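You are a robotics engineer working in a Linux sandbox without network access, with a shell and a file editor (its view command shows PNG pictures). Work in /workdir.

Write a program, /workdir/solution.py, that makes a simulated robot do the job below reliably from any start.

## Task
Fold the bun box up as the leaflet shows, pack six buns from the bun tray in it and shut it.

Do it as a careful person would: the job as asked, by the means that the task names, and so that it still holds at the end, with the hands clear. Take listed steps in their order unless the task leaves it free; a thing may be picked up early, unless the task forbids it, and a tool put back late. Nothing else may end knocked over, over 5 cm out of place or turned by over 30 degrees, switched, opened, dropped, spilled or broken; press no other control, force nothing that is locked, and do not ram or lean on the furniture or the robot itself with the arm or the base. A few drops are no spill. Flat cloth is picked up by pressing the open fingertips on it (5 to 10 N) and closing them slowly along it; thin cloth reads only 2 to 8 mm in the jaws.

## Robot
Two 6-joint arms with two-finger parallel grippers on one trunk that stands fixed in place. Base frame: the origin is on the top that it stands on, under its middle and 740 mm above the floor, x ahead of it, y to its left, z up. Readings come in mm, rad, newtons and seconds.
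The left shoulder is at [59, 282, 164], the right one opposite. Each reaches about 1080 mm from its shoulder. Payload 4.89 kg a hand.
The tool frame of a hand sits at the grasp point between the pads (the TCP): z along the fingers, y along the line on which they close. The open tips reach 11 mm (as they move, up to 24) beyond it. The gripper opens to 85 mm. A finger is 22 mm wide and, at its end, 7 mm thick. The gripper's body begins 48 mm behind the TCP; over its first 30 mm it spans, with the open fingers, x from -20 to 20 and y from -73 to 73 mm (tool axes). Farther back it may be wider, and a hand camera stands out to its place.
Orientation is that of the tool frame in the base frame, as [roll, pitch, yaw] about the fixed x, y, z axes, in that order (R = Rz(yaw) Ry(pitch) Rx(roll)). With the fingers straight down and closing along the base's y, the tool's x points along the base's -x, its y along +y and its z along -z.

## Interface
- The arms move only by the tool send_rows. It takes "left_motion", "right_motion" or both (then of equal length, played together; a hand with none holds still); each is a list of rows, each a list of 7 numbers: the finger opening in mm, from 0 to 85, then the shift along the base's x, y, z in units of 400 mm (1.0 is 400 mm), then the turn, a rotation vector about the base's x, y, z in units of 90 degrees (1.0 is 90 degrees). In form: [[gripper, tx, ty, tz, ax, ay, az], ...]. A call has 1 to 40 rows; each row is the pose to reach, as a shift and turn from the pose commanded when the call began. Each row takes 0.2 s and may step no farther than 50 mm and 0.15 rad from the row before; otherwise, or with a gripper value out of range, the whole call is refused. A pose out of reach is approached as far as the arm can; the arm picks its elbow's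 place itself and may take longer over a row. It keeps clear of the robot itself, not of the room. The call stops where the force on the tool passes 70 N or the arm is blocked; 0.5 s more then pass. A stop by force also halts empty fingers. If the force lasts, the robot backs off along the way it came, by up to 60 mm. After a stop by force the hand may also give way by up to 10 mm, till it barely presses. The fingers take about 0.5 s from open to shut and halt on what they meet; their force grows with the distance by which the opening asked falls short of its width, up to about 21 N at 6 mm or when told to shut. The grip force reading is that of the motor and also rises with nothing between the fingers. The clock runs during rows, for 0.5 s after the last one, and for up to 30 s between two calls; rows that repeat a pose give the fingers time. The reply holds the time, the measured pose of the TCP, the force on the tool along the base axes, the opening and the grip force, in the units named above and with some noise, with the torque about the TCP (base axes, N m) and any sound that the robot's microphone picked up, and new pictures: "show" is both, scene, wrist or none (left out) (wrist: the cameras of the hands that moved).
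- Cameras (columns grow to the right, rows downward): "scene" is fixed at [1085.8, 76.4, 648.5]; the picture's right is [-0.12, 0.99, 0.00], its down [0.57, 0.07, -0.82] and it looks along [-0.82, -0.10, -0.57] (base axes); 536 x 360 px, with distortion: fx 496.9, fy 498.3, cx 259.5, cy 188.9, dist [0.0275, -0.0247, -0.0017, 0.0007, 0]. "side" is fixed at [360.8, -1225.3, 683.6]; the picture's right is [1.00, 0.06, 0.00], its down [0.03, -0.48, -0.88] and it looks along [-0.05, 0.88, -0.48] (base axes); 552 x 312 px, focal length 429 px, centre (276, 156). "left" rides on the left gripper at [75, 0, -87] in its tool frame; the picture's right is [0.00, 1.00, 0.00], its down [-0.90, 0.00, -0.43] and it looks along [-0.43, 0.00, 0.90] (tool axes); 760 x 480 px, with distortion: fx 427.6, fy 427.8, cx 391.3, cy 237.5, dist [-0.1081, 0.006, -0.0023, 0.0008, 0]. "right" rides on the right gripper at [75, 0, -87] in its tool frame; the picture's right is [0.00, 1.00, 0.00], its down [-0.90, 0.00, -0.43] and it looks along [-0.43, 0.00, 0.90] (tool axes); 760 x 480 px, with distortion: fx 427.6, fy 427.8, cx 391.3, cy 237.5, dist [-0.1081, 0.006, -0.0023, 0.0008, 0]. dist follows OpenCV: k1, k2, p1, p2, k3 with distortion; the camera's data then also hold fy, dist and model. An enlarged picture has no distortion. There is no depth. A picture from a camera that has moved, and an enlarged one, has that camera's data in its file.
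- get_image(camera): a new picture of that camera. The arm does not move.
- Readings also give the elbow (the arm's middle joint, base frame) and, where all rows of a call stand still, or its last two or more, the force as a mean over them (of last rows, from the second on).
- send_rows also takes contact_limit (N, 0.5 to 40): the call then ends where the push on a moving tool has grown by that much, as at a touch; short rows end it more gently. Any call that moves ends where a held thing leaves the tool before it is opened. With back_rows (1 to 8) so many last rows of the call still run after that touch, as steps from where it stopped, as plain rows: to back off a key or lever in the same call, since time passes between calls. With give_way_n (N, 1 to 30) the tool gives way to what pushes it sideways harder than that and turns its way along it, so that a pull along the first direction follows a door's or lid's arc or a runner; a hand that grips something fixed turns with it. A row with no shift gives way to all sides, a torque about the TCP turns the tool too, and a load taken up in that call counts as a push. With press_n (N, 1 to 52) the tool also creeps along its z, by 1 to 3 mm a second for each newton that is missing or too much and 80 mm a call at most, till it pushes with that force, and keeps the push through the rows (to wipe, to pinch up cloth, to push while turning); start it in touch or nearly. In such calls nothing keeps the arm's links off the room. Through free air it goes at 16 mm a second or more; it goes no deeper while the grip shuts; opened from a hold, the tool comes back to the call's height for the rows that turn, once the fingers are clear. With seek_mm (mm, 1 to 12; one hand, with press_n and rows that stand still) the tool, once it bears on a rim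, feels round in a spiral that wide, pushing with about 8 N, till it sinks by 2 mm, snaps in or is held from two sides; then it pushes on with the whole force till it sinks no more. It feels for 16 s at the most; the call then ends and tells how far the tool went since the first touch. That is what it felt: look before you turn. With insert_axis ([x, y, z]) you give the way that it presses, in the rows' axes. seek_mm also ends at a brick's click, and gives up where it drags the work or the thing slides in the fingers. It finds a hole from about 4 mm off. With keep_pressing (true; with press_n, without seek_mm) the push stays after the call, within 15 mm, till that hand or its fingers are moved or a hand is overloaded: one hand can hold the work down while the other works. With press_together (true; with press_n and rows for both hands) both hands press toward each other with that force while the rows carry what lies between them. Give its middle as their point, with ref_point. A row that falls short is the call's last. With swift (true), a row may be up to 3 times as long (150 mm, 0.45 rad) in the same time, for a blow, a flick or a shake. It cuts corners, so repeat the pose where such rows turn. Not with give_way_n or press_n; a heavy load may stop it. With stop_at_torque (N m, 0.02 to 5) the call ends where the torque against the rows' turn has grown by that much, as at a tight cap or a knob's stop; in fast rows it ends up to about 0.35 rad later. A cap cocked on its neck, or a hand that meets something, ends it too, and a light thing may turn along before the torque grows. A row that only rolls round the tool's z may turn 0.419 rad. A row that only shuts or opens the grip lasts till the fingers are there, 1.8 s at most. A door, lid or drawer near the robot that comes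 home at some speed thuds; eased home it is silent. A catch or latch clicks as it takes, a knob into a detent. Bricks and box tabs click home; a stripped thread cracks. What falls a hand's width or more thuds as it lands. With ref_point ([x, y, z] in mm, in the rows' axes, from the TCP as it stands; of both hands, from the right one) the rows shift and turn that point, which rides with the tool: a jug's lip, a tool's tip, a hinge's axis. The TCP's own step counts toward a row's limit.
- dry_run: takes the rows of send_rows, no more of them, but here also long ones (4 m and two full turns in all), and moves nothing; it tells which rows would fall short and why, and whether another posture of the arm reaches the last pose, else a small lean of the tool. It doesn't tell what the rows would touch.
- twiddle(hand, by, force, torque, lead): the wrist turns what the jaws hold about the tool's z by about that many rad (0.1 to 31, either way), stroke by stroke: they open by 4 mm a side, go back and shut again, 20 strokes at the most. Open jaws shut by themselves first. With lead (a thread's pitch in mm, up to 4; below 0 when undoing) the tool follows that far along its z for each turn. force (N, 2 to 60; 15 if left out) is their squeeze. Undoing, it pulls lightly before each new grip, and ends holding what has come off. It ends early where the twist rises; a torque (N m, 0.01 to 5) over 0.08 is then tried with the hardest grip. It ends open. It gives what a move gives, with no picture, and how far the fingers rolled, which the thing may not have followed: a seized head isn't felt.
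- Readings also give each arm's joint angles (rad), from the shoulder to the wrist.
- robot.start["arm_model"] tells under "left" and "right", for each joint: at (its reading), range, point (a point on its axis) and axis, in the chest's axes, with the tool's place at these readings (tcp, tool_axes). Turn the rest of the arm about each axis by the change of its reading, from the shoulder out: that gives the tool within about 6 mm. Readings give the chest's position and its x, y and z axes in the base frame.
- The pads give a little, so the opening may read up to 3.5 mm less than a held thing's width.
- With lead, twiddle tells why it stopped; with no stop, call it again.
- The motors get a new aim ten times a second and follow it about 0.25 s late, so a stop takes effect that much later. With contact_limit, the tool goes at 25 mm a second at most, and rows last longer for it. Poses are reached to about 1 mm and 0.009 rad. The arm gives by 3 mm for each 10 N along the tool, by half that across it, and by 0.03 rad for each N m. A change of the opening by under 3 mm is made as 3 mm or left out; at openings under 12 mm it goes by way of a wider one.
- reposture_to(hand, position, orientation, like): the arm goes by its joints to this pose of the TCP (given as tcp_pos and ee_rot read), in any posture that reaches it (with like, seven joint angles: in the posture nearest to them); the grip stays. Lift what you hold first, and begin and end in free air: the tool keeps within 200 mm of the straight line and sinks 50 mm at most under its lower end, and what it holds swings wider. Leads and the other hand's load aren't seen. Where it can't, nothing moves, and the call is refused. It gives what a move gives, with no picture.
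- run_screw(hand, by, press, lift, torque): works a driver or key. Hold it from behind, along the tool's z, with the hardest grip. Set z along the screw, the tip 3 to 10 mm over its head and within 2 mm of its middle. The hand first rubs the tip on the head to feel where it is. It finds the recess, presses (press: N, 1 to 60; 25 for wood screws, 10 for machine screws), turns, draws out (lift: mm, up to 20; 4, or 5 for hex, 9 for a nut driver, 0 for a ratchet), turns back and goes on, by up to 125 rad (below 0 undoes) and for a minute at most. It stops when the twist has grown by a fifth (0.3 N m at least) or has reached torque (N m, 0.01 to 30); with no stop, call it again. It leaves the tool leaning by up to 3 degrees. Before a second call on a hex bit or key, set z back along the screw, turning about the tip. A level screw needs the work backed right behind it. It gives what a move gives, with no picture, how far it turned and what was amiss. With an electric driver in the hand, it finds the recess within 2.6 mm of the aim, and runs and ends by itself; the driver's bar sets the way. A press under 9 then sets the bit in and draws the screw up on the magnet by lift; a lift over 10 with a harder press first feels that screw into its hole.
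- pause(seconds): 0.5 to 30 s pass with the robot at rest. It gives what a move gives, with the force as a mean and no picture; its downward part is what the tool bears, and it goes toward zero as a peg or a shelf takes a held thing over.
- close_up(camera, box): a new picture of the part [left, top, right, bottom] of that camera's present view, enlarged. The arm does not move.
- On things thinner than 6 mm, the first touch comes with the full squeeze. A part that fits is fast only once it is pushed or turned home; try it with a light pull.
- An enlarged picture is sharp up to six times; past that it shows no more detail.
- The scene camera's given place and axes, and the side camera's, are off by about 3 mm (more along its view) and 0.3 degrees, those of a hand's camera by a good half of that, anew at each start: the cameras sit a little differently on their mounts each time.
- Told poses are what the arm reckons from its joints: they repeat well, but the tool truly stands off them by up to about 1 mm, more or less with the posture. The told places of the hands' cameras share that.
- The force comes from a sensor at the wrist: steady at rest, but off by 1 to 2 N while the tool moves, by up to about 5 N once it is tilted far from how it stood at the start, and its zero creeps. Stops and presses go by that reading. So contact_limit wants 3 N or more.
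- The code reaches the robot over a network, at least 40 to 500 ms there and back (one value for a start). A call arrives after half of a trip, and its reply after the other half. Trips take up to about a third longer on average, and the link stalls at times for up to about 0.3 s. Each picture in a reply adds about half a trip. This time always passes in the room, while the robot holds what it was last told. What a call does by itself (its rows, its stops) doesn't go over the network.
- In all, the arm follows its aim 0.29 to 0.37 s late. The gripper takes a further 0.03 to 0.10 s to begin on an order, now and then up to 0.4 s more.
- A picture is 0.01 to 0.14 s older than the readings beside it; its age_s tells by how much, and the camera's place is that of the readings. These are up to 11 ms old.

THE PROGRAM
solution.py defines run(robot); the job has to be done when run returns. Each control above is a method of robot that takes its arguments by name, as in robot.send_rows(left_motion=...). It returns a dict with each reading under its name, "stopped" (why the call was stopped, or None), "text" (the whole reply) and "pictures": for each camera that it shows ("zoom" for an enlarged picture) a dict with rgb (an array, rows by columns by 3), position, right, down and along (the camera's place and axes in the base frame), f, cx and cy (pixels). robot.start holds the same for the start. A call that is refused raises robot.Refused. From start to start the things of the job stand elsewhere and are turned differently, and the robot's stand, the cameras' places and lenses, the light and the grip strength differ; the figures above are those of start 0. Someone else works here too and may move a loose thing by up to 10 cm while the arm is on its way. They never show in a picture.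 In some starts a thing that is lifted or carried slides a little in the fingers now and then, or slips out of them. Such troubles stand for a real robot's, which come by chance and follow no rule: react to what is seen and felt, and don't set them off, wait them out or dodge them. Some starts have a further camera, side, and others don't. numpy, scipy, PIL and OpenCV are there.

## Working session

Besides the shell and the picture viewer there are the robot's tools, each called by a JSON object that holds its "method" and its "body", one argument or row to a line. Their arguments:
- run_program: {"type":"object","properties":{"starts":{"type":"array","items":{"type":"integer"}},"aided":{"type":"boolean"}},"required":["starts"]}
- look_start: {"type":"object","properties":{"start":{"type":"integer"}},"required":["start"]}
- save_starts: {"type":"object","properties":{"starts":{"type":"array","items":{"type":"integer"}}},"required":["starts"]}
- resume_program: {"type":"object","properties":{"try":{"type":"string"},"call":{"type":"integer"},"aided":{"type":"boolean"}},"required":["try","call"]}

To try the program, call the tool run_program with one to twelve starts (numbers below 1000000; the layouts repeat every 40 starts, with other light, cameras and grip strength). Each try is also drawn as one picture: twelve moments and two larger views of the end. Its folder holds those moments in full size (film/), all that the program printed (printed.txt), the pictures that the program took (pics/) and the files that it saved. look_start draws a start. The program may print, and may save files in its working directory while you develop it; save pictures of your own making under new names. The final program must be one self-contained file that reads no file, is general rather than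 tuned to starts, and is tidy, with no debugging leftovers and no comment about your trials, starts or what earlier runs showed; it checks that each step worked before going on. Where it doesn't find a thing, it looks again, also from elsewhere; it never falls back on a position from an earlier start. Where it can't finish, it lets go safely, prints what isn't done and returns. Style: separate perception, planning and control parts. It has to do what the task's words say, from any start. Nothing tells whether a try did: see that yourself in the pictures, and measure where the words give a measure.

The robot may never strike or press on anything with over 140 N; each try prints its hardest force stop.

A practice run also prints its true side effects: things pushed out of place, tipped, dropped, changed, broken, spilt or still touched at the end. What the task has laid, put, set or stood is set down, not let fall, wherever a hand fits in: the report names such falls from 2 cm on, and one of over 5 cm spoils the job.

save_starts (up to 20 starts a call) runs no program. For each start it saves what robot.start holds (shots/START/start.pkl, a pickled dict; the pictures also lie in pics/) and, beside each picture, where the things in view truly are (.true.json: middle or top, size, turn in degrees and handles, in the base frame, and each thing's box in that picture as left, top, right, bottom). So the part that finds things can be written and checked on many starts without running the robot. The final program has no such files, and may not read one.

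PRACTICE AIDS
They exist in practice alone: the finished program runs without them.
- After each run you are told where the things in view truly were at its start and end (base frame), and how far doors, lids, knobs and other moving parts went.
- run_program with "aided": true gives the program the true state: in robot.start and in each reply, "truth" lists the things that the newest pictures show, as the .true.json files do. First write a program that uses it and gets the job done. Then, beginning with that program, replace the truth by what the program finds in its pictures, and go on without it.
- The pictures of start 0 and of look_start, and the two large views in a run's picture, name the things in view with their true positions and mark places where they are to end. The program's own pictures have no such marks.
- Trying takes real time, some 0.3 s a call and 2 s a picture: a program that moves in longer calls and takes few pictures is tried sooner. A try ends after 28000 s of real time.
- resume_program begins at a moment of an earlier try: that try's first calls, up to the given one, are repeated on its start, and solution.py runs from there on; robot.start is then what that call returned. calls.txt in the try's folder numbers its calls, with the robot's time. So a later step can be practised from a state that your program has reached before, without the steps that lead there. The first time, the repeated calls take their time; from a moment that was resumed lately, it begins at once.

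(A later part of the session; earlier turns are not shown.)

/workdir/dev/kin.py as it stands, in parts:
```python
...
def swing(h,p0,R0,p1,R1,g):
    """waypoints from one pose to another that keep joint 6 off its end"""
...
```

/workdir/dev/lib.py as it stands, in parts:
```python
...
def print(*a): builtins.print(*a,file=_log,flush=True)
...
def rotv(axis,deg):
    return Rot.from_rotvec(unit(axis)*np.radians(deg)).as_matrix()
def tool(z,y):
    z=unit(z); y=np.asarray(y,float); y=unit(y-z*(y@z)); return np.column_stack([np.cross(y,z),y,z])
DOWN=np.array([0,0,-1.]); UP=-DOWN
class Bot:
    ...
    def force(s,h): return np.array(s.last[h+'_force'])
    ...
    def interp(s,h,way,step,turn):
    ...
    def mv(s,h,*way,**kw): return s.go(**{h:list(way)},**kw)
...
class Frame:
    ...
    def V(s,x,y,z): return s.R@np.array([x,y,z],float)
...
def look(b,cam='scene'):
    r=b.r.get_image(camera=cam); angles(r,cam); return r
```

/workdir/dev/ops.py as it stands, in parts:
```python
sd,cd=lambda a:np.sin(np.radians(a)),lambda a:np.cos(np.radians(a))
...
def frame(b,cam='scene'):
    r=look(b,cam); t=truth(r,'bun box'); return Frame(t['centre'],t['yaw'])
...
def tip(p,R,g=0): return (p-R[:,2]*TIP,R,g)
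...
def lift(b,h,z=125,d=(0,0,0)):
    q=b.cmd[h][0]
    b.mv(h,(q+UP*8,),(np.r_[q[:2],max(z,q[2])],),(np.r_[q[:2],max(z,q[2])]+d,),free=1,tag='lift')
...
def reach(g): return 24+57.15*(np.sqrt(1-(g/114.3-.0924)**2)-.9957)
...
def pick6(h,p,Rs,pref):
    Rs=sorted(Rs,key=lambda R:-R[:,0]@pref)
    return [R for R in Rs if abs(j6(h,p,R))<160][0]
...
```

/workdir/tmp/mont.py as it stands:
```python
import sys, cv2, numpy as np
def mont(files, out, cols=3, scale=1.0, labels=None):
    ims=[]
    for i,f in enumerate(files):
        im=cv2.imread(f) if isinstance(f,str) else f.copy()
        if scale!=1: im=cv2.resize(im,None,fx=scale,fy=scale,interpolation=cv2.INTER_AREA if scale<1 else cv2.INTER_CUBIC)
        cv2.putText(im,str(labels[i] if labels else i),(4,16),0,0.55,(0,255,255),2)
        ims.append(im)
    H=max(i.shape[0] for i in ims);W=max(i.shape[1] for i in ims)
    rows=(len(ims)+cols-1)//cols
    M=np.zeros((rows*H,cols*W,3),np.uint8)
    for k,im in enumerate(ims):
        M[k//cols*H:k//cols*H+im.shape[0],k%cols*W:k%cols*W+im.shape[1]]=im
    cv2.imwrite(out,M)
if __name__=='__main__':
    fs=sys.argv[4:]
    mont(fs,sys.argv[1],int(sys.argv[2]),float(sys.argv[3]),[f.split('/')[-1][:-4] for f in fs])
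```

{"method": "resume_program", "body": {
  "try": "030_start6",
  "call": 204,
  "aided": true
}}

```text
start 6: the program ran to its end; ended at 649 s after 68 calls; force stops 0; side effects: none; picture: runs/032_start6/film.png
truly, at the start (base frame, mm): bun box middle [335.0, -95.0, 2.0], turned 91.0 degrees; bun middle [320.0, 281.0, 18.0], turned -164.0 degrees; bun box inside top [334.0, -95.0, 3.0], turned 91.0 degrees; bun middle [261.0, 168.0, 18.0], turned 129.0 degrees; bun middle [148.0, 226.0, 18.0], turned -72.0 degrees; bun middle [234.0, 254.0, 18.0], turned 62.0 degrees; bun middle [347.0, 195.0, 18.0], turned -97.0 degrees; bun middle [176.0, 140.0, 18.0], turned -5.0 degrees; bun box right front ear middle [433.0, 32.0, 2.0], turned to -0.0 degrees (shut 90.0, open 0.0); bun box wall top middle [464.0, -92.0, 2.0], turned to -0.0 degrees (shut 90.0, open 0.0); bun box inner wall middle [492.0, -92.0, 2.0], turned to -0.0 degrees (shut 90.0, open 0.0); bun box front wall middle [435.0, -93.0, 2.0], turned to -0.0 degrees (shut 90.0, open 0.0); bun box right side middle [333.0, 29.0, 2.0], turned to 0.0 degrees (shut 90.0, open 0.0); bun box left front ear middle [438.0, -217.0, 2.0], turned to -0.0 degrees (shut 90.0, open 0.0); bun box right back ear middle [233.0, 27.0, 2.0], turned to 0.0 degrees (shut 90.0, open 0.0); bun box back wall middle [236.0, -97.0, 2.0], turned to -0.0 degrees (shut 90.0, open 0.0)
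truly, at the end (base frame, mm): bun box middle [371.0, -87.0, 2.0], turned 86.0 degrees; bun middle [335.0, -147.0, 17.0], turned -4.0 degrees; bun box inside top [369.0, -87.0, 3.0], turned 86.0 degrees; bun middle [340.0, -83.0, 17.0], turned 128.0 degrees; bun middle [345.0, -22.0, 17.0], turned -96.0 degrees; bun middle [234.0, 254.0, 18.0], turned 62.0 degrees; bun middle [148.0, 226.0, 18.0], turned -72.0 degrees; bun middle [320.0, 281.0, 18.0], turned -164.0 degrees; bun box wall top middle [442.0, -92.0, 53.0], turned to 84.1 degrees (shut 90.0, open 0.0); bun box right side middle [378.0, 12.0, 27.0], turned to 90.1 degrees (shut 90.0, open 0.0); bun box inner wall middle [438.0, -92.0, 28.0], turned to 95.0 degrees (shut 90.0, open 0.0); bun box front wall middle [445.0, -93.0, 27.0], turned to 89.5 degrees (shut 90.0, open 0.0); bun box right lid wing middle [234.0, 17.0, 102.0], turned to 92.4 degrees (shut 90.0, open 0.0); bun box right back ear middle [304.0, -11.0, 27.0], turned to 86.7 degrees (shut 90.0, open 0.0); bun box lid flap middle [187.0, -73.0, 155.0], turned to 88.6 degrees (shut 90.0, open 0.0); bun box lid middle [214.0, -75.0, 87.0], turned to 12.3 degrees (shut 90.0, open 0.0)
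truly, parts that move: bun box right front ear turns from 90 (shut) to 0 (open) degrees: -0 at the start, -0 to 89.6 on the way, 89.6 at the end; bun box wall top turns from 90 (shut) to 0 (open) degrees: -0 at the start, -0 to 84.2 on the way, 84.1 at the end; bun box inner wall turns from 90 (shut) to 0 (open) degrees: -0 at the start, -0 to 95.4 on the way, 95 at the end; bun box front wall turns from 90 (shut) to 0 (open) degrees: -0 at the start, -0 to 89.5 on the way, 89.5 at the end; bun box right side turns from 90 (shut) to 0 (open) degrees: 0 at the start, 0 to 90.2 on the way, 90.1 at the end; bun box left front ear turns from 90 (shut) to 0 (open) degrees: -0 at the start, -0 to 89.6 on the way, 89.6 at the end; bun box right back ear turns from 90 (shut) to 0 (open) degrees: 0 at the start, 0 to 86.8 on the way, 86.7 at the end; bun box back wall turns from 90 (shut) to 0 (open) degrees: -0 at the start, -0 to 38.9 on the way, 38.8 at the end
```

```bash
cd /workdir; grep -v -e above -e ' over' -e ' down' $(./last)/log.txt | cut -c1-230; tail -3 $(./last)/calls.txt; ls $(./last)/pics/*.png
```

```text
   T scene ([369.0, -87.0, 2.0], 86.0, 0) {'wall top': 84.2, 'inner wall': 95.4, 'front wall': 89.5, 'right front ear': 89.6, 'left front ear': 89.6, 'lid flap': 88.6, 'right side': 90.2, 'left side': 90.1}
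   T scene ([369.0, -87.0, 2.0], 86.0, 0) {'wall top': 84.2, 'inner wall': 95.4, 'front wall': 89.5, 'right front ear': 89.6, 'left front ear': 89.6, 'lid flap': 88.6, 'right side': 90.2, 'left side': 90.1}
[array([176., 140.,  18.]), array([261., 168.,  18.]), array([347., 195.,  18.]), array([148., 226.,  18.]), array([234., 254.,  18.]), array([320., 281.,  18.])]
[526|5]  l p[440.6 -84.   52.3] err [ 0.   0.  -0.1] 0.0deg F[0.2, 0.4, 0.8] O[0.6, 0.5, -0.4] gap 39.5/0.0  
[527|8] lift l p[440.8 -84.1 150.4] err [ 0.2 -0.1  0.4] 0.1deg F[0.0, 0.2, 0.7] O[0.4, 0.7, -0.4] gap 39.5/0.1  
[530|12]  r p[ 420.  -350.5  259.7] err [ 0.  -0.5 -0.3] 0.2deg F[0.5, 0.7, -0.8] O[-0.2, 0.3, 0.8] gap 0.0/27.6  
[540|30] g49 l p[175.7 140.4  32.4] err [-0.3  0.4  0. ] 0.1deg F[0.1, 0.5, 2.0] O[0.4, 0.6, -0.8] gap 49.2/0.6  
[541|33] g46 l p[175.8 140.4  32.5] err [-0.2  0.4  0.1] 0.1deg F[-0.4, 0.7, 2.0] O[0.4, 0.7, -1.1] gap 46.0/2.4  
[543|37] up l p[175.2 140.7 122.2] err [-0.8  0.7 -0.2] 0.1deg F[0.0, 0.4, 0.1] O[0.5, 1.0, -1.1] gap 45.6/1.4  
weight [-0.1 -0.3 -0.9]
[550|53] set l p[ 334.1 -146.9   32.6] err [-0.6 -0.1  1.2] 0.3deg F[-0.5, 0.6, 5.1] O[0.5, 0.6, -0.8] gap 46.0/1.7  
[552|57] open l p[ 334.1 -146.7   32.4] err [-0.6  0.1  1. ] 0.4deg F[0.1, 0.2, 1.5] O[0.4, 0.4, -0.9] gap 57.6/0.0  
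[553|60]  l p[ 334.1 -146.9  131.3] err [-0.6 -0.1 -0.1] 0.1deg F[-0.3, 0.5, 0.6] O[0.4, 0.6, -1.0] gap 57.6/0.0  
[(array([-63.,  30.,  17.]), 0)]
   T  ([370.0, -88.0, 2.0], 86.0, 0) {'left back ear': 86.2, 'left side': 90.1, 'left lid wing': 92.9, 'wall top': 84.1, 'back wall': 38.9, 'lid': 12.4, 'left front ear': 89.6, 'inner wall': 95.0}
[560|74] g47 l p[260.6 168.2  32.6] err [-0.4  0.2  0.2] 0.3deg F[0.1, 0.8, 2.8] O[0.7, 0.4, -0.9] gap 46.7/2.1  
[562|78] g44 l p[260.6 168.2  32.8] err [-0.4  0.2  0.4] 0.3deg F[-0.2, 0.9, 4.4] O[0.5, 0.4, -0.7] gap 45.2/3.8  
[564|82] up l p[260.  168.4 122.4] err [-1.   0.4  0. ] 0.3deg F[-0.1, 0.5, 0.3] O[0.5, 0.8, -0.8] gap 44.8/3.4  
weight [-0.5  0.1 -1.2]
[570|98] set l p[338.5 -83.9  31.9] err [-0.6  1.   0.5] 0.3deg F[-0.1, 0.4, 3.0] O[0.6, 0.6, -0.7] gap 45.2/3.6  
[571|100] open l p[338.6 -84.2  30.8] err [-0.5  0.7 -0.6] 0.3deg F[-0.1, 0.1, 1.1] O[0.6, 0.5, -1.1] gap 57.6/0.1  
[573|103]  l p[338.9 -84.5 130.8] err [-0.2  0.4 -0.6] 0.3deg F[-0.1, 0.1, 0.7] O[0.6, 0.4, -0.9] gap 57.6/0.0  
[(array([-63.,  30.,  17.]), 0), (array([ 1., 30., 17.]), 0)]
   T  ([370.0, -88.0, 2.0], 86.0, 0) {'wall top': 84.1, 'back wall': 38.9, 'right back ear': 86.7, 'lid': 12.3, 'left back ear': 86.2, 'inner wall': 95.0, 'right side': 90.2, 'left side': 90.1}
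[581|119] g48 l p[346.2 194.9  32.1] err [-0.8 -0.1 -0.3] 0.4deg F[0.0, 0.7, 2.1] O[0.4, 0.4, -1.1] gap 48.1/1.5  
[583|123] up l p[346.5 195.6 122. ] err [-0.5  0.6 -0.4] 0.4deg F[0.6, 0.6, 0.1] O[0.4, 0.6, -1.0] gap 48.1/1.9  
weight [ 0.1  0.  -1.3]
[589|136] set l p[343.6 -23.   33.3] err [0.2 0.1 1.9] 0.6deg F[-0.9, -0.8, 7.1] O[0.4, 0.6, -1.0] gap 48.5/1.8  
[591|139] open l p[343.7 -23.   33.2] err [0.3 0.1 1.8] 0.8deg F[0.3, 0.4, 1.0] O[0.5, 0.8, -1.0] gap 57.2/0.0  
[592|142]  l p[342.8 -22.9 131.2] err [-0.6  0.2 -0.2] 0.3deg F[0.0, 0.5, 0.8] O[0.4, 0.5, -1.1] gap 57.2/0.0  
[(array([-62.,  30.,  17.]), 0), (array([ 2., 29., 17.]), 0), (array([63., 28., 17.]), 0)]
   T  ([371.0, -87.0, 2.0], 86.0, 0) {'right back ear': 86.7, 'right side': 90.1, 'right lid wing': 92.4, 'back wall': 38.8, 'wall top': 84.1, 'lid': 12.3, 'right front ear': 89.6, 'inner wall': 95.0}
[599|154] g48 l p[147.6 226.  106.2] err [-0.4  0.  73.8] 0.2deg F[0.3, 0.2, 1.2] O[0.6, 0.5, -0.9] gap 48.1/0.1  
[601|157] up l p[147.3 226.3 195.7] err [-0.7  0.3 73.3] 0.2deg F[0.3, 0.0, 0.5] O[0.7, 0.5, -1.1] gap 48.1/0.0  
weight [ 0.  -0.2 -0.4]
[608|169] set l p[ 392.1 -150.9  104.8] err [-0.5 -0.1 73.4] 0.2deg F[-0.1, 0.2, 1.2] O[0.4, 0.5, -1.2] gap 48.1/0.2  
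[610|171] open l p[ 392.1 -150.9  104.8] err [-0.5 -0.1 73.4] 0.2deg F[0.0, 0.2, 1.2] O[0.6, 0.6, -1.1] gap 57.2/0.0  
[611|174]  l p[ 392.1 -150.5  204.9] err [-0.5  0.3 73.5] 0.2deg F[0.6, 0.1, 0.8] O[0.8, 0.6, -0.8] gap 57.2/0.0  
[(array([-62.,  30.,  17.]), 0), (array([ 2., 29., 17.]), 0), (array([63., 28., 17.]), 0)]
   T  ([371.0, -87.0, 2.0], 86.0, 0) {'wall top': 84.1, 'left side': 90.1, 'left front ear': 89.6, 'inner wall': 95.0, 'front wall': 89.5, 'left lid wing': 92.9, 'left back ear': 86.2, 'lid flap': 88.6}
[620|189] g48 l p[233.4 254.  106.4] err [-0.6  0.  74. ] 0.1deg F[0.1, 0.3, 1.2] O[0.5, 0.4, -1.0] gap 48.1/0.1  
[621|192] up l p[233.8 254.5 195.9] err [-0.2  0.5 73.5] 0.1deg F[0.0, 0.1, 0.8] O[0.5, 0.5, -0.9] gap 48.1/0.1  
weight [ 0.2 -0.3 -0.7]
[628|205] set l p[396.1 -89.  105.1] err [-0.8 -0.  73.7] 0.1deg F[-0.3, 0.0, 1.4] O[0.6, 0.6, -0.9] gap 48.1/0.1  
[630|206] open l p[396.1 -89.1 105. ] err [-0.8 -0.1 73.6] 0.1deg F[0.0, 0.0, 1.4] O[0.6, 0.5, -1.0] gap 57.2/0.0  
[631|209]  l p[395.7 -88.7 204.8] err [-1.2  0.3 73.4] 0.1deg F[0.3, -0.4, 0.6] O[0.7, 0.5, -1.1] gap 57.2/0.1  
[(array([-62.,  30.,  17.]), 0), (array([ 2., 29., 17.]), 0), (array([63., 28., 17.]), 0)]
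   T  ([371.0, -87.0, 2.0], 86.0, 0) {'wall top': 84.1, 'inner wall': 95.0, 'front wall': 89.5, 'right front ear': 89.6, 'left front ear': 89.6, 'right side': 90.1, 'left side': 90.1, 'right back ear': 86.7}
[638|220] g48 l p[319.2 280.9 106.4] err [-0.8 -0.1 74. ] 0.3deg F[0.1, 0.4, 0.8] O[0.7, 0.7, -1.0] gap 48.1/0.0  
[640|223] up l p[319.2 280.8 196.4] err [-0.8 -0.2 74. ] 0.2deg F[0.3, 0.2, 0.7] O[0.5, 0.3, -1.0] gap 48.1/0.1  
weight [ 0.1 -0.2 -0.3]
[646|233] set l p[400.8 -27.1 105.1] err [-0.5  0.  73.7] 0.3deg F[0.2, 0.3, 0.9] O[0.6, 0.5, -0.8] gap 48.1/0.1  
[648|235] open l p[400.8 -27.1 105.1] err [-0.5  0.  73.7] 0.3deg F[0.2, 0.8, 1.3] O[0.6, 0.6, -0.9] gap 56.8/0.0  
[649|238]  l p[400.6 -27.1 205.3] err [-0.7  0.  73.9] 0.2deg F[-0.1, 0.0, 0.5] O[0.5, 0.6, -0.9] gap 57.2/0.1  
[(array([-62.,  30.,  17.]), 0), (array([ 2., 29., 17.]), 0), (array([63., 28., 17.]), 0)]
   T  ([371.0, -87.0, 2.0], 86.0, 0) {'wall top': 84.1, 'right side': 90.1, 'right front ear': 89.6, 'inner wall': 95.0, 'front wall': 89.5, 'right lid wing': 92.4, 'right back ear': 86.7, 'lid flap': 88.6}
   T left ([371.0, -87.0, 2.0], 86.0, 0) {'wall top': 84.1, 'right side': 90.1, 'right front ear': 89.6, 'inner wall': 95.0, 'front wall': 89.5, 'right lid wing': 92.4, 'right back ear': 86.7, 'lid flap': 88.6}
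270 647.8 s send_rows
271 649.1 s send_rows
272 649.2 s get_image
runs/032_start6/pics/254_side.png
runs/032_start6/pics/255_scene.png
runs/032_start6/pics/256_scene.png
runs/032_start6/pics/270_scene.png
runs/032_start6/pics/281_scene.png
runs/032_start6/pics/291_scene.png
runs/032_start6/pics/301_scene.png
runs/032_start6/pics/311_scene.png
runs/032_start6/pics/321_scene.png
runs/032_start6/pics/322_left.png
```

```bash
cd /workdir
grep -n " 59[0-4]\." runs/032_start6/calls.txt
cat > dev/e17.py <<'EOF'
def both(b,tag=''):
    T={}
    for cam in('scene','side'):
        r=b.r.get_image(camera=cam)
        for t in r.get('truth',[]): T[t['name']]=t
    x=T.get('bun box')
    print('   T',tag,x and (x['centre'],x['yaw'],x['tilt']),{k[8:]:t['now'] for k,t in T.items() if 'now' in t and ('lid' in k or 'back' in k)})
def lidpose(F,x,be,ph,r,lean,R0,gap=0):
    th=be+ph; R=rotv(F.x,-lean)@R0
    n=F.V(0,sd(th),-cd(th))
    P=F.P(x,74+50.5*cd(be)+r*cd(th),1.5+50.5*sd(be)+r*sd(th))
    return tip(P+n*(1.5+gap+11*abs(n@R[:,0])+7*abs(n@R[:,1])),R)
def run(robot):
    b=Bot(robot); h='left'
    F=frame(b)
    for p,(x,y) in zip(np.array([[234,254,18.],[320,281,18]]),[(-62,-28),(62,-28)]):
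        d=F.V(1,1,0) if x*y<=0 else F.V(1,-1,0)
        R=pick6(h,p,[tool(DOWN,d),tool(DOWN,-d)],np.array([-1.,0,0]))
        q=np.r_[p[:2],12+reach(52)]
        via=F.P(130,-40,130)
        b.mv(h,(via,),*swing(h,via,b.cmd[h][1],q+UP*100,R,70),(q,),(None,None,46),(None,),(None,),tag='above')
        t=F.P(x,y,12+reach(52)+.5)
        b.mv(h,(q+UP*90,),(via,),(np.r_[t[:2],q[2]+80],),(t+UP*10,),step=30,tag='over');b.mv(h,(t,),step=5,tag='set')
        b.mv(h,(None,None,57),(None,),(t+UP*100,),tag='open')
    b.mv(h,(F.P(200,-120,150),None,0))
    F=frame(b); h='right'
    R0=tool(DOWN,F.x); R0=R0 if R0[:,0]@F.y>0 else tool(DOWN,-F.x)
    p,R,_=lidpose(F,0,39,12,127,20,R0,16)
    b.mv(h,(np.r_[p[:2],260],R),(p,),tag='behind');both(b)
EOF
./mk dev/lib.py dev/kin.py dev/ops.py dev/e17.py
```

```text
240:240 590.6 s send_rows
241:241 592.0 s send_rows
242:242 594.9 s send_rows
```

{"method": "resume_program", "body": {
  "try": "032_start6",
  "call": 241,
  "aided": true
}}

```text
start 6: the program ran to its end; ended at 622 s after 14 calls; force stops 0; side effects: none; picture: runs/033_start6/film.png
truly, at the start (base frame, mm): bun box middle [335.0, -95.0, 2.0], turned 91.0 degrees; bun middle [320.0, 281.0, 18.0], turned -164.0 degrees; bun box inside top [334.0, -95.0, 3.0], turned 91.0 degrees; bun middle [261.0, 168.0, 18.0], turned 129.0 degrees; bun middle [148.0, 226.0, 18.0], turned -72.0 degrees; bun middle [234.0, 254.0, 18.0], turned 62.0 degrees; bun middle [347.0, 195.0, 18.0], turned -97.0 degrees; bun middle [176.0, 140.0, 18.0], turned -5.0 degrees; bun box right front ear middle [433.0, 32.0, 2.0], turned to -0.0 degrees (shut 90.0, open 0.0); bun box wall top middle [464.0, -92.0, 2.0], turned to -0.0 degrees (shut 90.0, open 0.0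); bun box inner wall middle [492.0, -92.0, 2.0], turned to -0.0 degrees (shut 90.0, open 0.0); bun box front wall middle [435.0, -93.0, 2.0], turned to -0.0 degrees (shut 90.0, open 0.0); bun box right side middle [333.0, 29.0, 2.0], turned to 0.0 degrees (shut 90.0, open 0.0); bun box left front ear middle [438.0, -217.0, 2.0], turned to -0.0 degrees (shut 90.0, open 0.0); bun box right back ear middle [233.0, 27.0, 2.0], turned to 0.0 degrees (shut 90.0, open 0.0); bun box back wall middle [236.0, -97.0, 2.0], turned to -0.0 degrees (shut 90.0, open 0.0)
truly, at the end (base frame, mm): bun box middle [371.0, -87.0, 2.0], turned 86.0 degrees; bun middle [335.0, -147.0, 17.0], turned -4.0 degrees; bun box inside top [369.0, -87.0, 3.0], turned 86.0 degrees; bun middle [340.0, -83.0, 17.0], turned 128.0 degrees; bun middle [345.0, -22.0, 17.0], turned -96.0 degrees; bun middle [403.0, -27.0, 17.0], turned -164.0 degrees; bun middle [148.0, 226.0, 18.0], turned -72.0 degrees; bun middle [234.0, 254.0, 18.0], turned 60.0 degrees; bun box lid flap middle [187.0, -73.0, 155.0], turned to 88.6 degrees (shut 90.0, open 0.0); bun box lid middle [214.0, -75.0, 87.0], turned to 12.3 degrees (shut 90.0, open 0.0); bun box left lid wing middle [220.0, -170.0, 102.0], turned to 92.9 degrees (shut 90.0, open 0.0); bun box right lid wing middle [234.0, 17.0, 102.0], turned to 92.4 degrees (shut 90.0, open 0.0); bun box back wall middle [277.0, -80.0, 18.0], turned to 38.8 degrees (shut 90.0, open 0.0); bun box left back ear middle [294.0, -152.0, 27.0], turned to 86.2 degrees (shut 90.0, open 0.0); bun box right back ear middle [304.0, -11.0, 27.0], turned to 86.7 degrees (shut 90.0, open 0.0); bun box right side middle [378.0, 12.0, 27.0], turned to 90.1 degrees (shut 90.0, open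 0.0)
truly, parts that move: bun box right front ear turns from 90 (shut) to 0 (open) degrees: -0 at the start, -0 to 89.6 on the way, 89.6 at the end; bun box wall top turns from 90 (shut) to 0 (open) degrees: -0 at the start, -0 to 84.2 on the way, 84.1 at the end; bun box inner wall turns from 90 (shut) to 0 (open) degrees: -0 at the start, -0 to 95.4 on the way, 95 at the end; bun box front wall turns from 90 (shut) to 0 (open) degrees: -0 at the start, -0 to 89.5 on the way, 89.5 at the end; bun box right side turns from 90 (shut) to 0 (open) degrees: 0 at the start, 0 to 90.2 on the way, 90.1 at the end; bun box left front ear turns from 90 (shut) to 0 (open) degrees: -0 at the start, -0 to 89.6 on the way, 89.6 at the end; bun box right back ear turns from 90 (shut) to 0 (open) degrees: 0 at the start, 0 to 86.8 on the way, 86.7 at the end; bun box back wall turns from 90 (shut) to 0 (open) degrees: -0 at the start, -0 to 38.9 on the way, 38.8 at the end
```

```bash
cd /workdir; cat $(./last)/log.txt | cut -c1-230; tail -1 $(./last)/calls.txt
python3 - <<'EOF'
s=open('dev/e17.py').read()
open('dev/e18.py','w').write(s[:s.index('def run')]+'''def run(robot):
    b=Bot(robot); h='right'
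    F=frame(b)
    R0=tool(DOWN,F.x); R0=R0 if R0[:,0]@F.y>0 else tool(DOWN,-F.x)
    K=[(39,12),(50,20),(70,24),(85,29),(87,45),(87,60),(87,68),(87,74),(87,80),(88,86),(89,90),(89,91)]
    for k0,k1 in zip(K,K[1:]):
        n=max(2,int(sum(k1)-sum(k0))//3+1)
        b.mv(h,*[lidpose(F,0,be,ph,np.interp(ph,[30,60],[127,115]),np.interp(ph,[30,70],[20,10]),R0) for be,ph in np.linspace(k0,k1,n+1)[1:]],(None,),step=15,tag=str(k1))
        if k1[1]>22: both(b)
        if b.force(h)[2]>25: break
    b.r.pause(seconds=10)
    b.mv(h,(b.cmd[h][0]+UP*10,),step=3);both(b)
    lift(b,h,z=230);both(b); b.r.pause(seconds=10);both(b);look(b,h)
''')
EOF
./mk dev/lib.py dev/kin.py dev/ops.py dev/e18.py
```

```text
   T scene ([371.0, -87.0, 2.0], 86.0, 0) {'right back ear': 86.7, 'right side': 90.1, 'right lid wing': 92.4, 'back wall': 38.8, 'wall top': 84.1, 'lid': 12.3, 'right front ear': 89.6, 'inner wall': 95.0}
[595|135] above l p[234.2 253.9  38.3] err [ 0.2 -0.1  5.9] 0.4deg F[0.1, 0.1, 1.0] O[0.6, 0.5, -0.9] gap 69.9/0.1  left hand out of reach, approached as far as the arm can: row 13 (row 13: the arm would meet the robot's body; sho
[601|144] over l p[ 394.1 -151.6   48.4] err [-0.5 -0.8  5.5] 0.5deg F[0.4, 0.2, 1.3] O[0.5, 0.7, -0.7] gap 46.0/0.1  
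[602|145] set l p[ 393.9 -151.2   38.5] err [-0.7 -0.4  5.6] 0.4deg F[-0.1, 0.2, 1.2] O[0.7, 0.6, -0.8] gap 46.0/0.0  
[604|148] open l p[ 393.9 -151.1  138.9] err [-0.7 -0.3  6. ] 0.4deg F[-0.3, 0.3, 0.9] O[0.7, 0.8, -0.7] gap 57.2/0.0  
[610|156] above l p[319.8 281.1  38.9] err [-0.2  0.1  6.5] 0.4deg F[0.5, -0.2, 3.0] O[0.6, 0.6, -0.7] gap 47.1/2.6  
[614|165] over l p[402.9 -27.6  48.7] err [-0.4 -0.5  5.8] 0.3deg F[-0.3, 0.3, 1.3] O[0.7, 0.7, -0.7] gap 46.7/1.7  
[615|167] set l p[402.7 -27.3  38. ] err [-0.6 -0.2  5.1] 0.3deg F[0.0, 0.3, 1.1] O[0.6, 0.5, -0.9] gap 46.7/2.4  
[617|171] open l p[402.9 -27.3 138.7] err [-0.4 -0.2  5.8] 0.3deg F[0.0, 0.3, 0.3] O[0.6, 0.5, -0.7] gap 57.6/0.0  
[618|174]  l p[504.5 104.4 155.9] err [-0.2  0.3  5.9] 0.3deg F[0.3, 0.4, 1.1] O[0.6, 0.6, -0.7] gap 0.0/26.4  
   T scene ([371.0, -87.0, 2.0], 86.0, 0) {'right front ear': 89.6, 'right side': 90.1, 'wall top': 84.1, 'front wall': 89.5, 'inner wall': 95.0, 'right back ear': 86.7, 'right lid wing': 92.4, 'left side': 90.1}
[622|181] behind r p[148.3 -71.6 137.6] err [-0.2 -0.2  0.6] 0.2deg F[0.3, 1.0, -0.5] O[0.0, -0.2, 1.1] gap 0.0/27.7  
   T  ([371.0, -87.0, 2.0], 86.0, 0) {'lid flap': 88.6, 'lid': 12.3, 'left lid wing': 92.9, 'right lid wing': 92.4, 'back wall': 38.8, 'left back ear': 86.2, 'right back ear': 86.7}
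255 621.9 s get_image
```

{"method": "resume_program", "body": {
  "try": "033_start6",
  "call": 255,
  "aided": true
}}

```text
start 6: the program ran to its end; ended at 666 s after 37 calls; force stops 0; side effects: none; picture: runs/034_start6/film.png
truly, at the start (base frame, mm): bun box middle [335.0, -95.0, 2.0], turned 91.0 degrees; bun middle [320.0, 281.0, 18.0], turned -164.0 degrees; bun box inside top [334.0, -95.0, 3.0], turned 91.0 degrees; bun middle [261.0, 168.0, 18.0], turned 129.0 degrees; bun middle [148.0, 226.0, 18.0], turned -72.0 degrees; bun middle [234.0, 254.0, 18.0], turned 62.0 degrees; bun middle [347.0, 195.0, 18.0], turned -97.0 degrees; bun middle [176.0, 140.0, 18.0], turned -5.0 degrees; bun box right front ear middle [433.0, 32.0, 2.0], turned to -0.0 degrees (shut 90.0, open 0.0); bun box wall top middle [464.0, -92.0, 2.0], turned to -0.0 degrees (shut 90.0, open 0.0); bun box inner wall middle [492.0, -92.0, 2.0], turned to -0.0 degrees (shut 90.0, open 0.0); bun box front wall middle [435.0, -93.0, 2.0], turned to -0.0 degrees (shut 90.0, open 0.0); bun box right side middle [333.0, 29.0, 2.0], turned to 0.0 degrees (shut 90.0, open 0.0); bun box left front ear middle [438.0, -217.0, 2.0], turned to -0.0 degrees (shut 90.0, open 0.0); bun box right back ear middle [233.0, 27.0, 2.0], turned to 0.0 degrees (shut 90.0, open 0.0); bun box back wall middle [236.0, -97.0, 2.0], turned to -0.0 degrees (shut 90.0, open 0.0)
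truly, at the end (base frame, mm): bun box middle [377.0, -88.0, 2.0], turned 86.0 degrees; bun middle [340.0, -147.0, 17.0], turned -3.0 degrees; bun box inside top [376.0, -88.0, 3.0], turned 86.0 degrees; bun middle [344.0, -84.0, 17.0], turned 129.0 degrees; bun middle [349.0, -23.0, 17.0], turned -95.0 degrees; bun middle [408.0, -28.0, 17.0], turned -163.0 degrees; bun middle [148.0, 226.0, 18.0], turned -72.0 degrees; bun middle [234.0, 254.0, 18.0], turned 60.0 degrees; bun box lid flap middle [307.0, -83.0, 181.0], turned to 71.8 degrees (shut 90.0, open 0.0); bun box lid middle [278.0, -81.0, 109.0], turned to 47.9 degrees (shut 90.0, open 0.0); bun box wall top middle [448.0, -92.0, 53.0], turned to 84.4 degrees (shut 90.0, open 0.0); bun box right lid wing middle [304.0, 11.0, 109.0], turned to 92.3 degrees (shut 90.0, open 0.0); bun box left lid wing middle [291.0, -176.0, 109.0], turned to 92.8 degrees (shut 90.0, open 0.0); bun box right side middle [384.0, 11.0, 27.0], turned to 90.1 degrees (shut 90.0, open 0.0); bun box inner wall middle [444.0, -92.0, 28.0], turned to 94.7 degrees (shut 90.0, open 0.0); bun box front wall middle [452.0, -93.0, 27.0], turned to 89.5 degrees (shut 90.0, open 0.0)
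truly, parts that move: bun box right front ear turns from 90 (shut) to 0 (open) degrees: -0 at the start, -0 to -0 on the way, -0 at the end; bun box wall top turns from 90 (shut) to 0 (open) degrees: -0 at the start, -0 to 84.4 on the way, 84.4 at the end; bun box inner wall turns from 90 (shut) to 0 (open) degrees: -0 at the start, -0 to 95 on the way, 94.7 at the end; bun box front wall turns from 90 (shut) to 0 (open) degrees: -0 at the start, -0 to 89.5 on the way, 89.5 at the end; bun box right side turns from 90 (shut) to 0 (open) degrees: 0 at the start, 0 to 90.1 on the way, 90.1 at the end; bun box left front ear turns from 90 (shut) to 0 (open) degrees: -0 at the start, -0 to -0 on the way, -0 at the end; bun box right back ear turns from 90 (shut) to 0 (open) degrees: 0 at the start, 0 to 90 on the way, 87.1 at the end; bun box back wall turns from 90 (shut) to 0 (open) degrees: -0 at the start, -0 to 90.5 on the way, 90.5 at the end
```

```bash
cd /workdir; cat $(./last)/log.txt | cut -c1-230; tail -1 $(./last)/calls.txt; P=$(./last)/pics; python3 tmp/mont.py tmp/m.png 4 0.85 $(ls $P/*side.png | tail -12)
```

```text
   T scene ([371.0, -87.0, 2.0], 86.0, 0) {'lid flap': 88.6, 'lid': 12.3, 'left lid wing': 92.9, 'right lid wing': 92.4, 'back wall': 38.8, 'left back ear': 86.2, 'right back ear': 86.7, 'right side': 90.1}
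[624|60] (50, 20) r p[201.8 -74.6 177.4] err [ 0.2  0.6 -0.4] 0.3deg F[0.2, 0.6, -1.0] O[0.1, -0.1, 1.0] gap 0.0/27.5  
[627|67] (70, 24) r p[269.8 -79.1 198. ] err [ 0.7  0.8 -1. ] 0.3deg F[0.2, 0.3, -0.4] O[-0.1, -0.1, 0.9] gap 0.0/27.6  
   T  ([371.0, -87.0, 2.0], 86.0, 0) {'lid flap': 88.6, 'lid': 18.6, 'right lid wing': 92.4, 'left lid wing': 92.9, 'back wall': 74.0, 'right back ear': 88.7, 'left back ear': 88.7}
[630|76] (85, 29) r p[327.4 -83.  193.5] err [-0.2  1.  -0.7] 0.2deg F[-0.5, 0.6, -0.1] O[0.1, 0.0, 0.9] gap 0.0/24.2  
   T  ([372.0, -87.0, 2.0], 86.0, 0) {'lid flap': 88.6, 'lid': 21.8, 'right lid wing': 92.3, 'left lid wing': 92.9, 'back wall': 90.0, 'right back ear': 89.6, 'left back ear': 89.6}
[632|85] (87, 45) r p[363.  -85.8 169.6] err [-0.2  0.7 -0.2] 0.1deg F[-0.4, 1.4, 0.6] O[0.2, 0.2, 0.8] gap 0.0/24.0  
   T  ([373.0, -88.0, 2.0], 86.0, 0) {'lid flap': 88.6, 'lid': 40.0, 'right lid wing': 92.3, 'left lid wing': 92.9, 'back wall': 90.5, 'right back ear': 90.0}
[634|93] (87, 60) r p[382.7 -87.2 142.5] err [0.  0.6 0. ] 0.2deg F[-0.1, 0.6, 0.6] O[0.2, -0.1, 0.9] gap 0.0/24.2  
   T  ([373.0, -88.0, 2.0], 86.0, 0) {'lid flap': 88.6, 'lid': 55.5, 'right lid wing': 92.3, 'left lid wing': 92.8, 'back wall': 90.5}
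[636|99] (87, 68) r p[393.  -87.7 127.6] err [ 0.6  0.8 -0.4] 0.2deg F[0.1, 0.3, 1.0] O[0.2, 0.0, 1.1] gap 0.0/24.0  
   T  ([374.0, -88.0, 2.0], 86.0, 0) {'lid flap': 88.5, 'lid': 63.9, 'right lid wing': 92.3, 'left lid wing': 92.8, 'back wall': 90.5}
[638|104] (87, 74) r p[398.2 -88.3 115.6] err [ 0.4  0.6 -0.5] 0.1deg F[-0.7, -0.1, 0.1] O[0.1, 0.2, 1.0] gap 0.0/24.0  
   T  ([374.0, -88.0, 2.0], 86.0, 0) {'lid': 70.2, 'lid flap': 88.5, 'right lid wing': 92.3, 'left lid wing': 92.8, 'back wall': 90.5}
[640|111] (87, 80) r p[401.4 -88.  112.3] err [-0.3  1.1  8.8] 0.5deg F[-7.1, -0.4, 21.1] O[0.0, -0.2, 1.2] gap 0.0/24.5  
   T  ([376.0, -88.0, 2.0], 86.0, 0) {'lid': 71.6, 'lid flap': 87.4, 'right lid wing': 92.3, 'left lid wing': 92.8, 'back wall': 90.5}
[641|117] (88, 86) r p[403.8 -87.9 111.6] err [-1.3  1.5 21.7] 1.4deg F[-19.4, -5.5, 52.8] O[0.1, 0.0, 1.3] gap 0.0/23.5  
   T  ([376.0, -87.0, 3.0], 86.0, 1) {'lid': 71.9, 'lid flap': 85.0, 'right lid wing': 92.3, 'left lid wing': 92.8, 'back wall': 90.5}
[653|148]  r p[405.7 -89.2  99.5] err [ 0.6  0.2 -0.4] 0.1deg F[-0.6, 0.8, -0.6] O[0.0, 0.2, 1.1] gap 0.0/24.3  
   T  ([377.0, -88.0, 2.0], 86.0, 0) {'lid': 78.1, 'lid flap': 70.8, 'right lid wing': 92.3, 'left lid wing': 92.8, 'back wall': 90.5}
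[655|154] lift r p[405.7 -88.8 229.1] err [ 0.6  0.6 -0.9] 0.1deg F[0.2, 0.6, -1.4] O[0.1, 0.5, 1.1] gap 0.0/27.5  
   T  ([377.0, -88.0, 2.0], 86.0, 0) {'lid flap': 71.8, 'lid': 47.9, 'right lid wing': 92.3, 'left lid wing': 92.8}
   T  ([377.0, -88.0, 2.0], 86.0, 0) {'lid flap': 71.8, 'lid': 47.9, 'right lid wing': 92.3, 'left lid wing': 92.8}
   T right ([377.0, -88.0, 2.0], 86.0, 0) {'lid flap': 71.8, 'lid': 47.9, 'wall top': 84.4, 'right lid wing': 92.3, 'left lid wing': 92.8, 'right side': 90.1, 'inner wall': 94.7, 'front wall': 89.5}
292 666.2 s get_image
```

View /workdir/tmp/m.png

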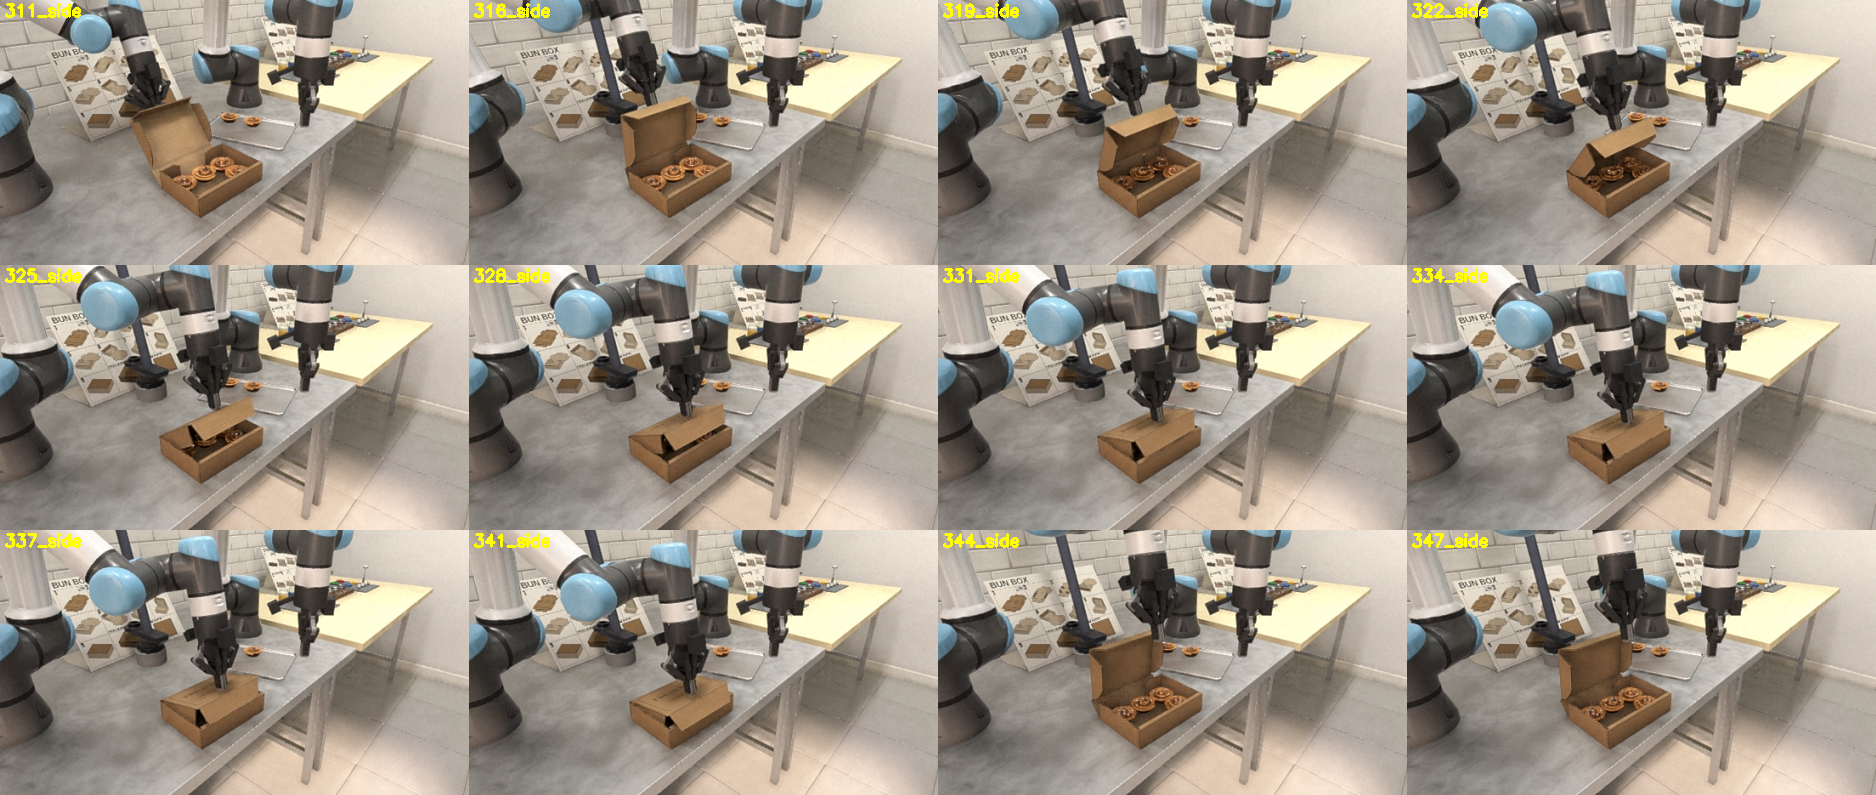

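```bash
cd /workdir
python3 - <<'EOF'
s=open('dev/e17.py').read()
open('dev/e19.py','w').write(s[:s.index('def run')]+'''def run(robot):
    b=Bot(robot); h='right'
    F=frame(b)
    R=pick6(h,F.P(0,0,0),[tool(DOWN,F.y),tool(DOWN,-F.y)],-F.x)
    def A(be,th,r,g,back=0):
        y=74+50.5*cd(be)+r*cd(th)+1.5*sd(th)+back; z=1.5+50.5*sd(be)+r*sd(th)-1.5*cd(th)
        return (F.P(0,y-g/2,z+reach(g)),R,g)
    p=A(39,51,122,85,28)[0]
    b.mv(h,(b.cmd[h][0]+UP*110,),(np.r_[p[:2],240],R,85),(p,),tag='behind',show='scene');both(b)
    K=[(39,51,122,85),(74,93,125,85),(90,112,125,85),(90,140,115,85),(90,154,75,85),(90,155,75,70),(78,159,75,70),(78,163,75,70),(79,167,75,70),(84,168,75,85),(90,174,75,85),(90,178,75,85)]
    for k0,k1 in zip(K,K[1:]):
        n=max(2,int(k1[1]-k0[1])//3+1)
        b.mv(h,*[A(*k[:3],k1[3]) for k in np.linspace(k0,k1,n+1)[1:]],(None,),step=10,tag=str(k1))
        if k1[1]>145: both(b)
        if b.force(h)[2]>20: break
    b.mv(h,*[(None,)]*5,press_n=12,tag='press');both(b)
    b.mv(h,(b.cmd[h][0]+UP*12,),step=3);both(b)
    lift(b,h,z=230);both(b); b.r.pause(seconds=10);both(b);look(b,h)
''')
EOF
./mk dev/lib.py dev/kin.py dev/ops.py dev/e19.py
```

```text
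(no output)
```

{"method": "resume_program", "body": {
  "try": "033_start6",
  "call": 255,
  "aided": true
}}

```text
start 6: the program ran to its end; ended at 664 s after 41 calls; force stops 0; side effects: none; picture: runs/035_start6/film.png
truly, at the start (base frame, mm): bun box middle [335.0, -95.0, 2.0], turned 91.0 degrees; bun middle [320.0, 281.0, 18.0], turned -164.0 degrees; bun box inside top [334.0, -95.0, 3.0], turned 91.0 degrees; bun middle [261.0, 168.0, 18.0], turned 129.0 degrees; bun middle [148.0, 226.0, 18.0], turned -72.0 degrees; bun middle [234.0, 254.0, 18.0], turned 62.0 degrees; bun middle [347.0, 195.0, 18.0], turned -97.0 degrees; bun middle [176.0, 140.0, 18.0], turned -5.0 degrees; bun box right front ear middle [433.0, 32.0, 2.0], turned to -0.0 degrees (shut 90.0, open 0.0); bun box wall top middle [464.0, -92.0, 2.0], turned to -0.0 degrees (shut 90.0, open 0.0); bun box inner wall middle [492.0, -92.0, 2.0], turned to -0.0 degrees (shut 90.0, open 0.0); bun box front wall middle [435.0, -93.0, 2.0], turned to -0.0 degrees (shut 90.0, open 0.0); bun box right side middle [333.0, 29.0, 2.0], turned to 0.0 degrees (shut 90.0, open 0.0); bun box left front ear middle [438.0, -217.0, 2.0], turned to -0.0 degrees (shut 90.0, open 0.0); bun box right back ear middle [233.0, 27.0, 2.0], turned to 0.0 degrees (shut 90.0, open 0.0); bun box back wall middle [236.0, -97.0, 2.0], turned to -0.0 degrees (shut 90.0, open 0.0)
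truly, at the end (base frame, mm): bun box middle [392.0, -88.0, 2.0], turned 86.0 degrees; bun middle [355.0, -148.0, 17.0], turned -3.0 degrees; bun box inside top [391.0, -88.0, 3.0], turned 86.0 degrees; bun middle [359.0, -84.0, 17.0], turned 129.0 degrees; bun middle [363.0, -23.0, 17.0], turned -95.0 degrees; bun middle [423.0, -28.0, 17.0], turned -163.0 degrees; bun middle [148.0, 226.0, 18.0], turned -72.0 degrees; bun middle [234.0, 254.0, 18.0], turned 60.0 degrees; bun box lid flap middle [301.0, -82.0, 179.0], turned to 88.5 degrees (shut 90.0, open 0.0); bun box lid middle [282.0, -81.0, 109.0], turned to 40.2 degrees (shut 90.0, open 0.0); bun box wall top middle [463.0, -92.0, 53.0], turned to 84.1 degrees (shut 90.0, open 0.0); bun box left lid wing middle [295.0, -175.0, 112.0], turned to 92.4 degrees (shut 90.0, open 0.0); bun box right lid wing middle [307.0, 12.0, 112.0], turned to 92.1 degrees (shut 90.0, open 0.0); bun box right side middle [399.0, 11.0, 27.0], turned to 90.1 degrees (shut 90.0, open 0.0); bun box inner wall middle [459.0, -92.0, 28.0], turned to 95.0 degrees (shut 90.0, open 0.0); bun box front wall middle [466.0, -92.0, 27.0], turned to 89.5 degrees (shut 90.0, open 0.0)
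truly, parts that move: bun box right front ear turns from 90 (shut) to 0 (open) degrees: -0 at the start, -0 to -0 on the way, -0 at the end; bun box wall top turns from 90 (shut) to 0 (open) degrees: -0 at the start, -0 to 84.1 on the way, 84.1 at the end; bun box inner wall turns from 90 (shut) to 0 (open) degrees: -0 at the start, -0 to 95 on the way, 95 at the end; bun box front wall turns from 90 (shut) to 0 (open) degrees: -0 at the start, -0 to 89.5 on the way, 89.5 at the end; bun box right side turns from 90 (shut) to 0 (open) degrees: 0 at the start, 0 to 90.1 on the way, 90.1 at the end; bun box left front ear turns from 90 (shut) to 0 (open) degrees: -0 at the start, -0 to -0 on the way, -0 at the end; bun box right back ear turns from 90 (shut) to 0 (open) degrees: 0 at the start, 0 to 88.6 on the way, 88.6 at the end; bun box back wall turns from 90 (shut) to 0 (open) degrees: -0 at the start, -0 to 90.5 on the way, 48 at the end
```

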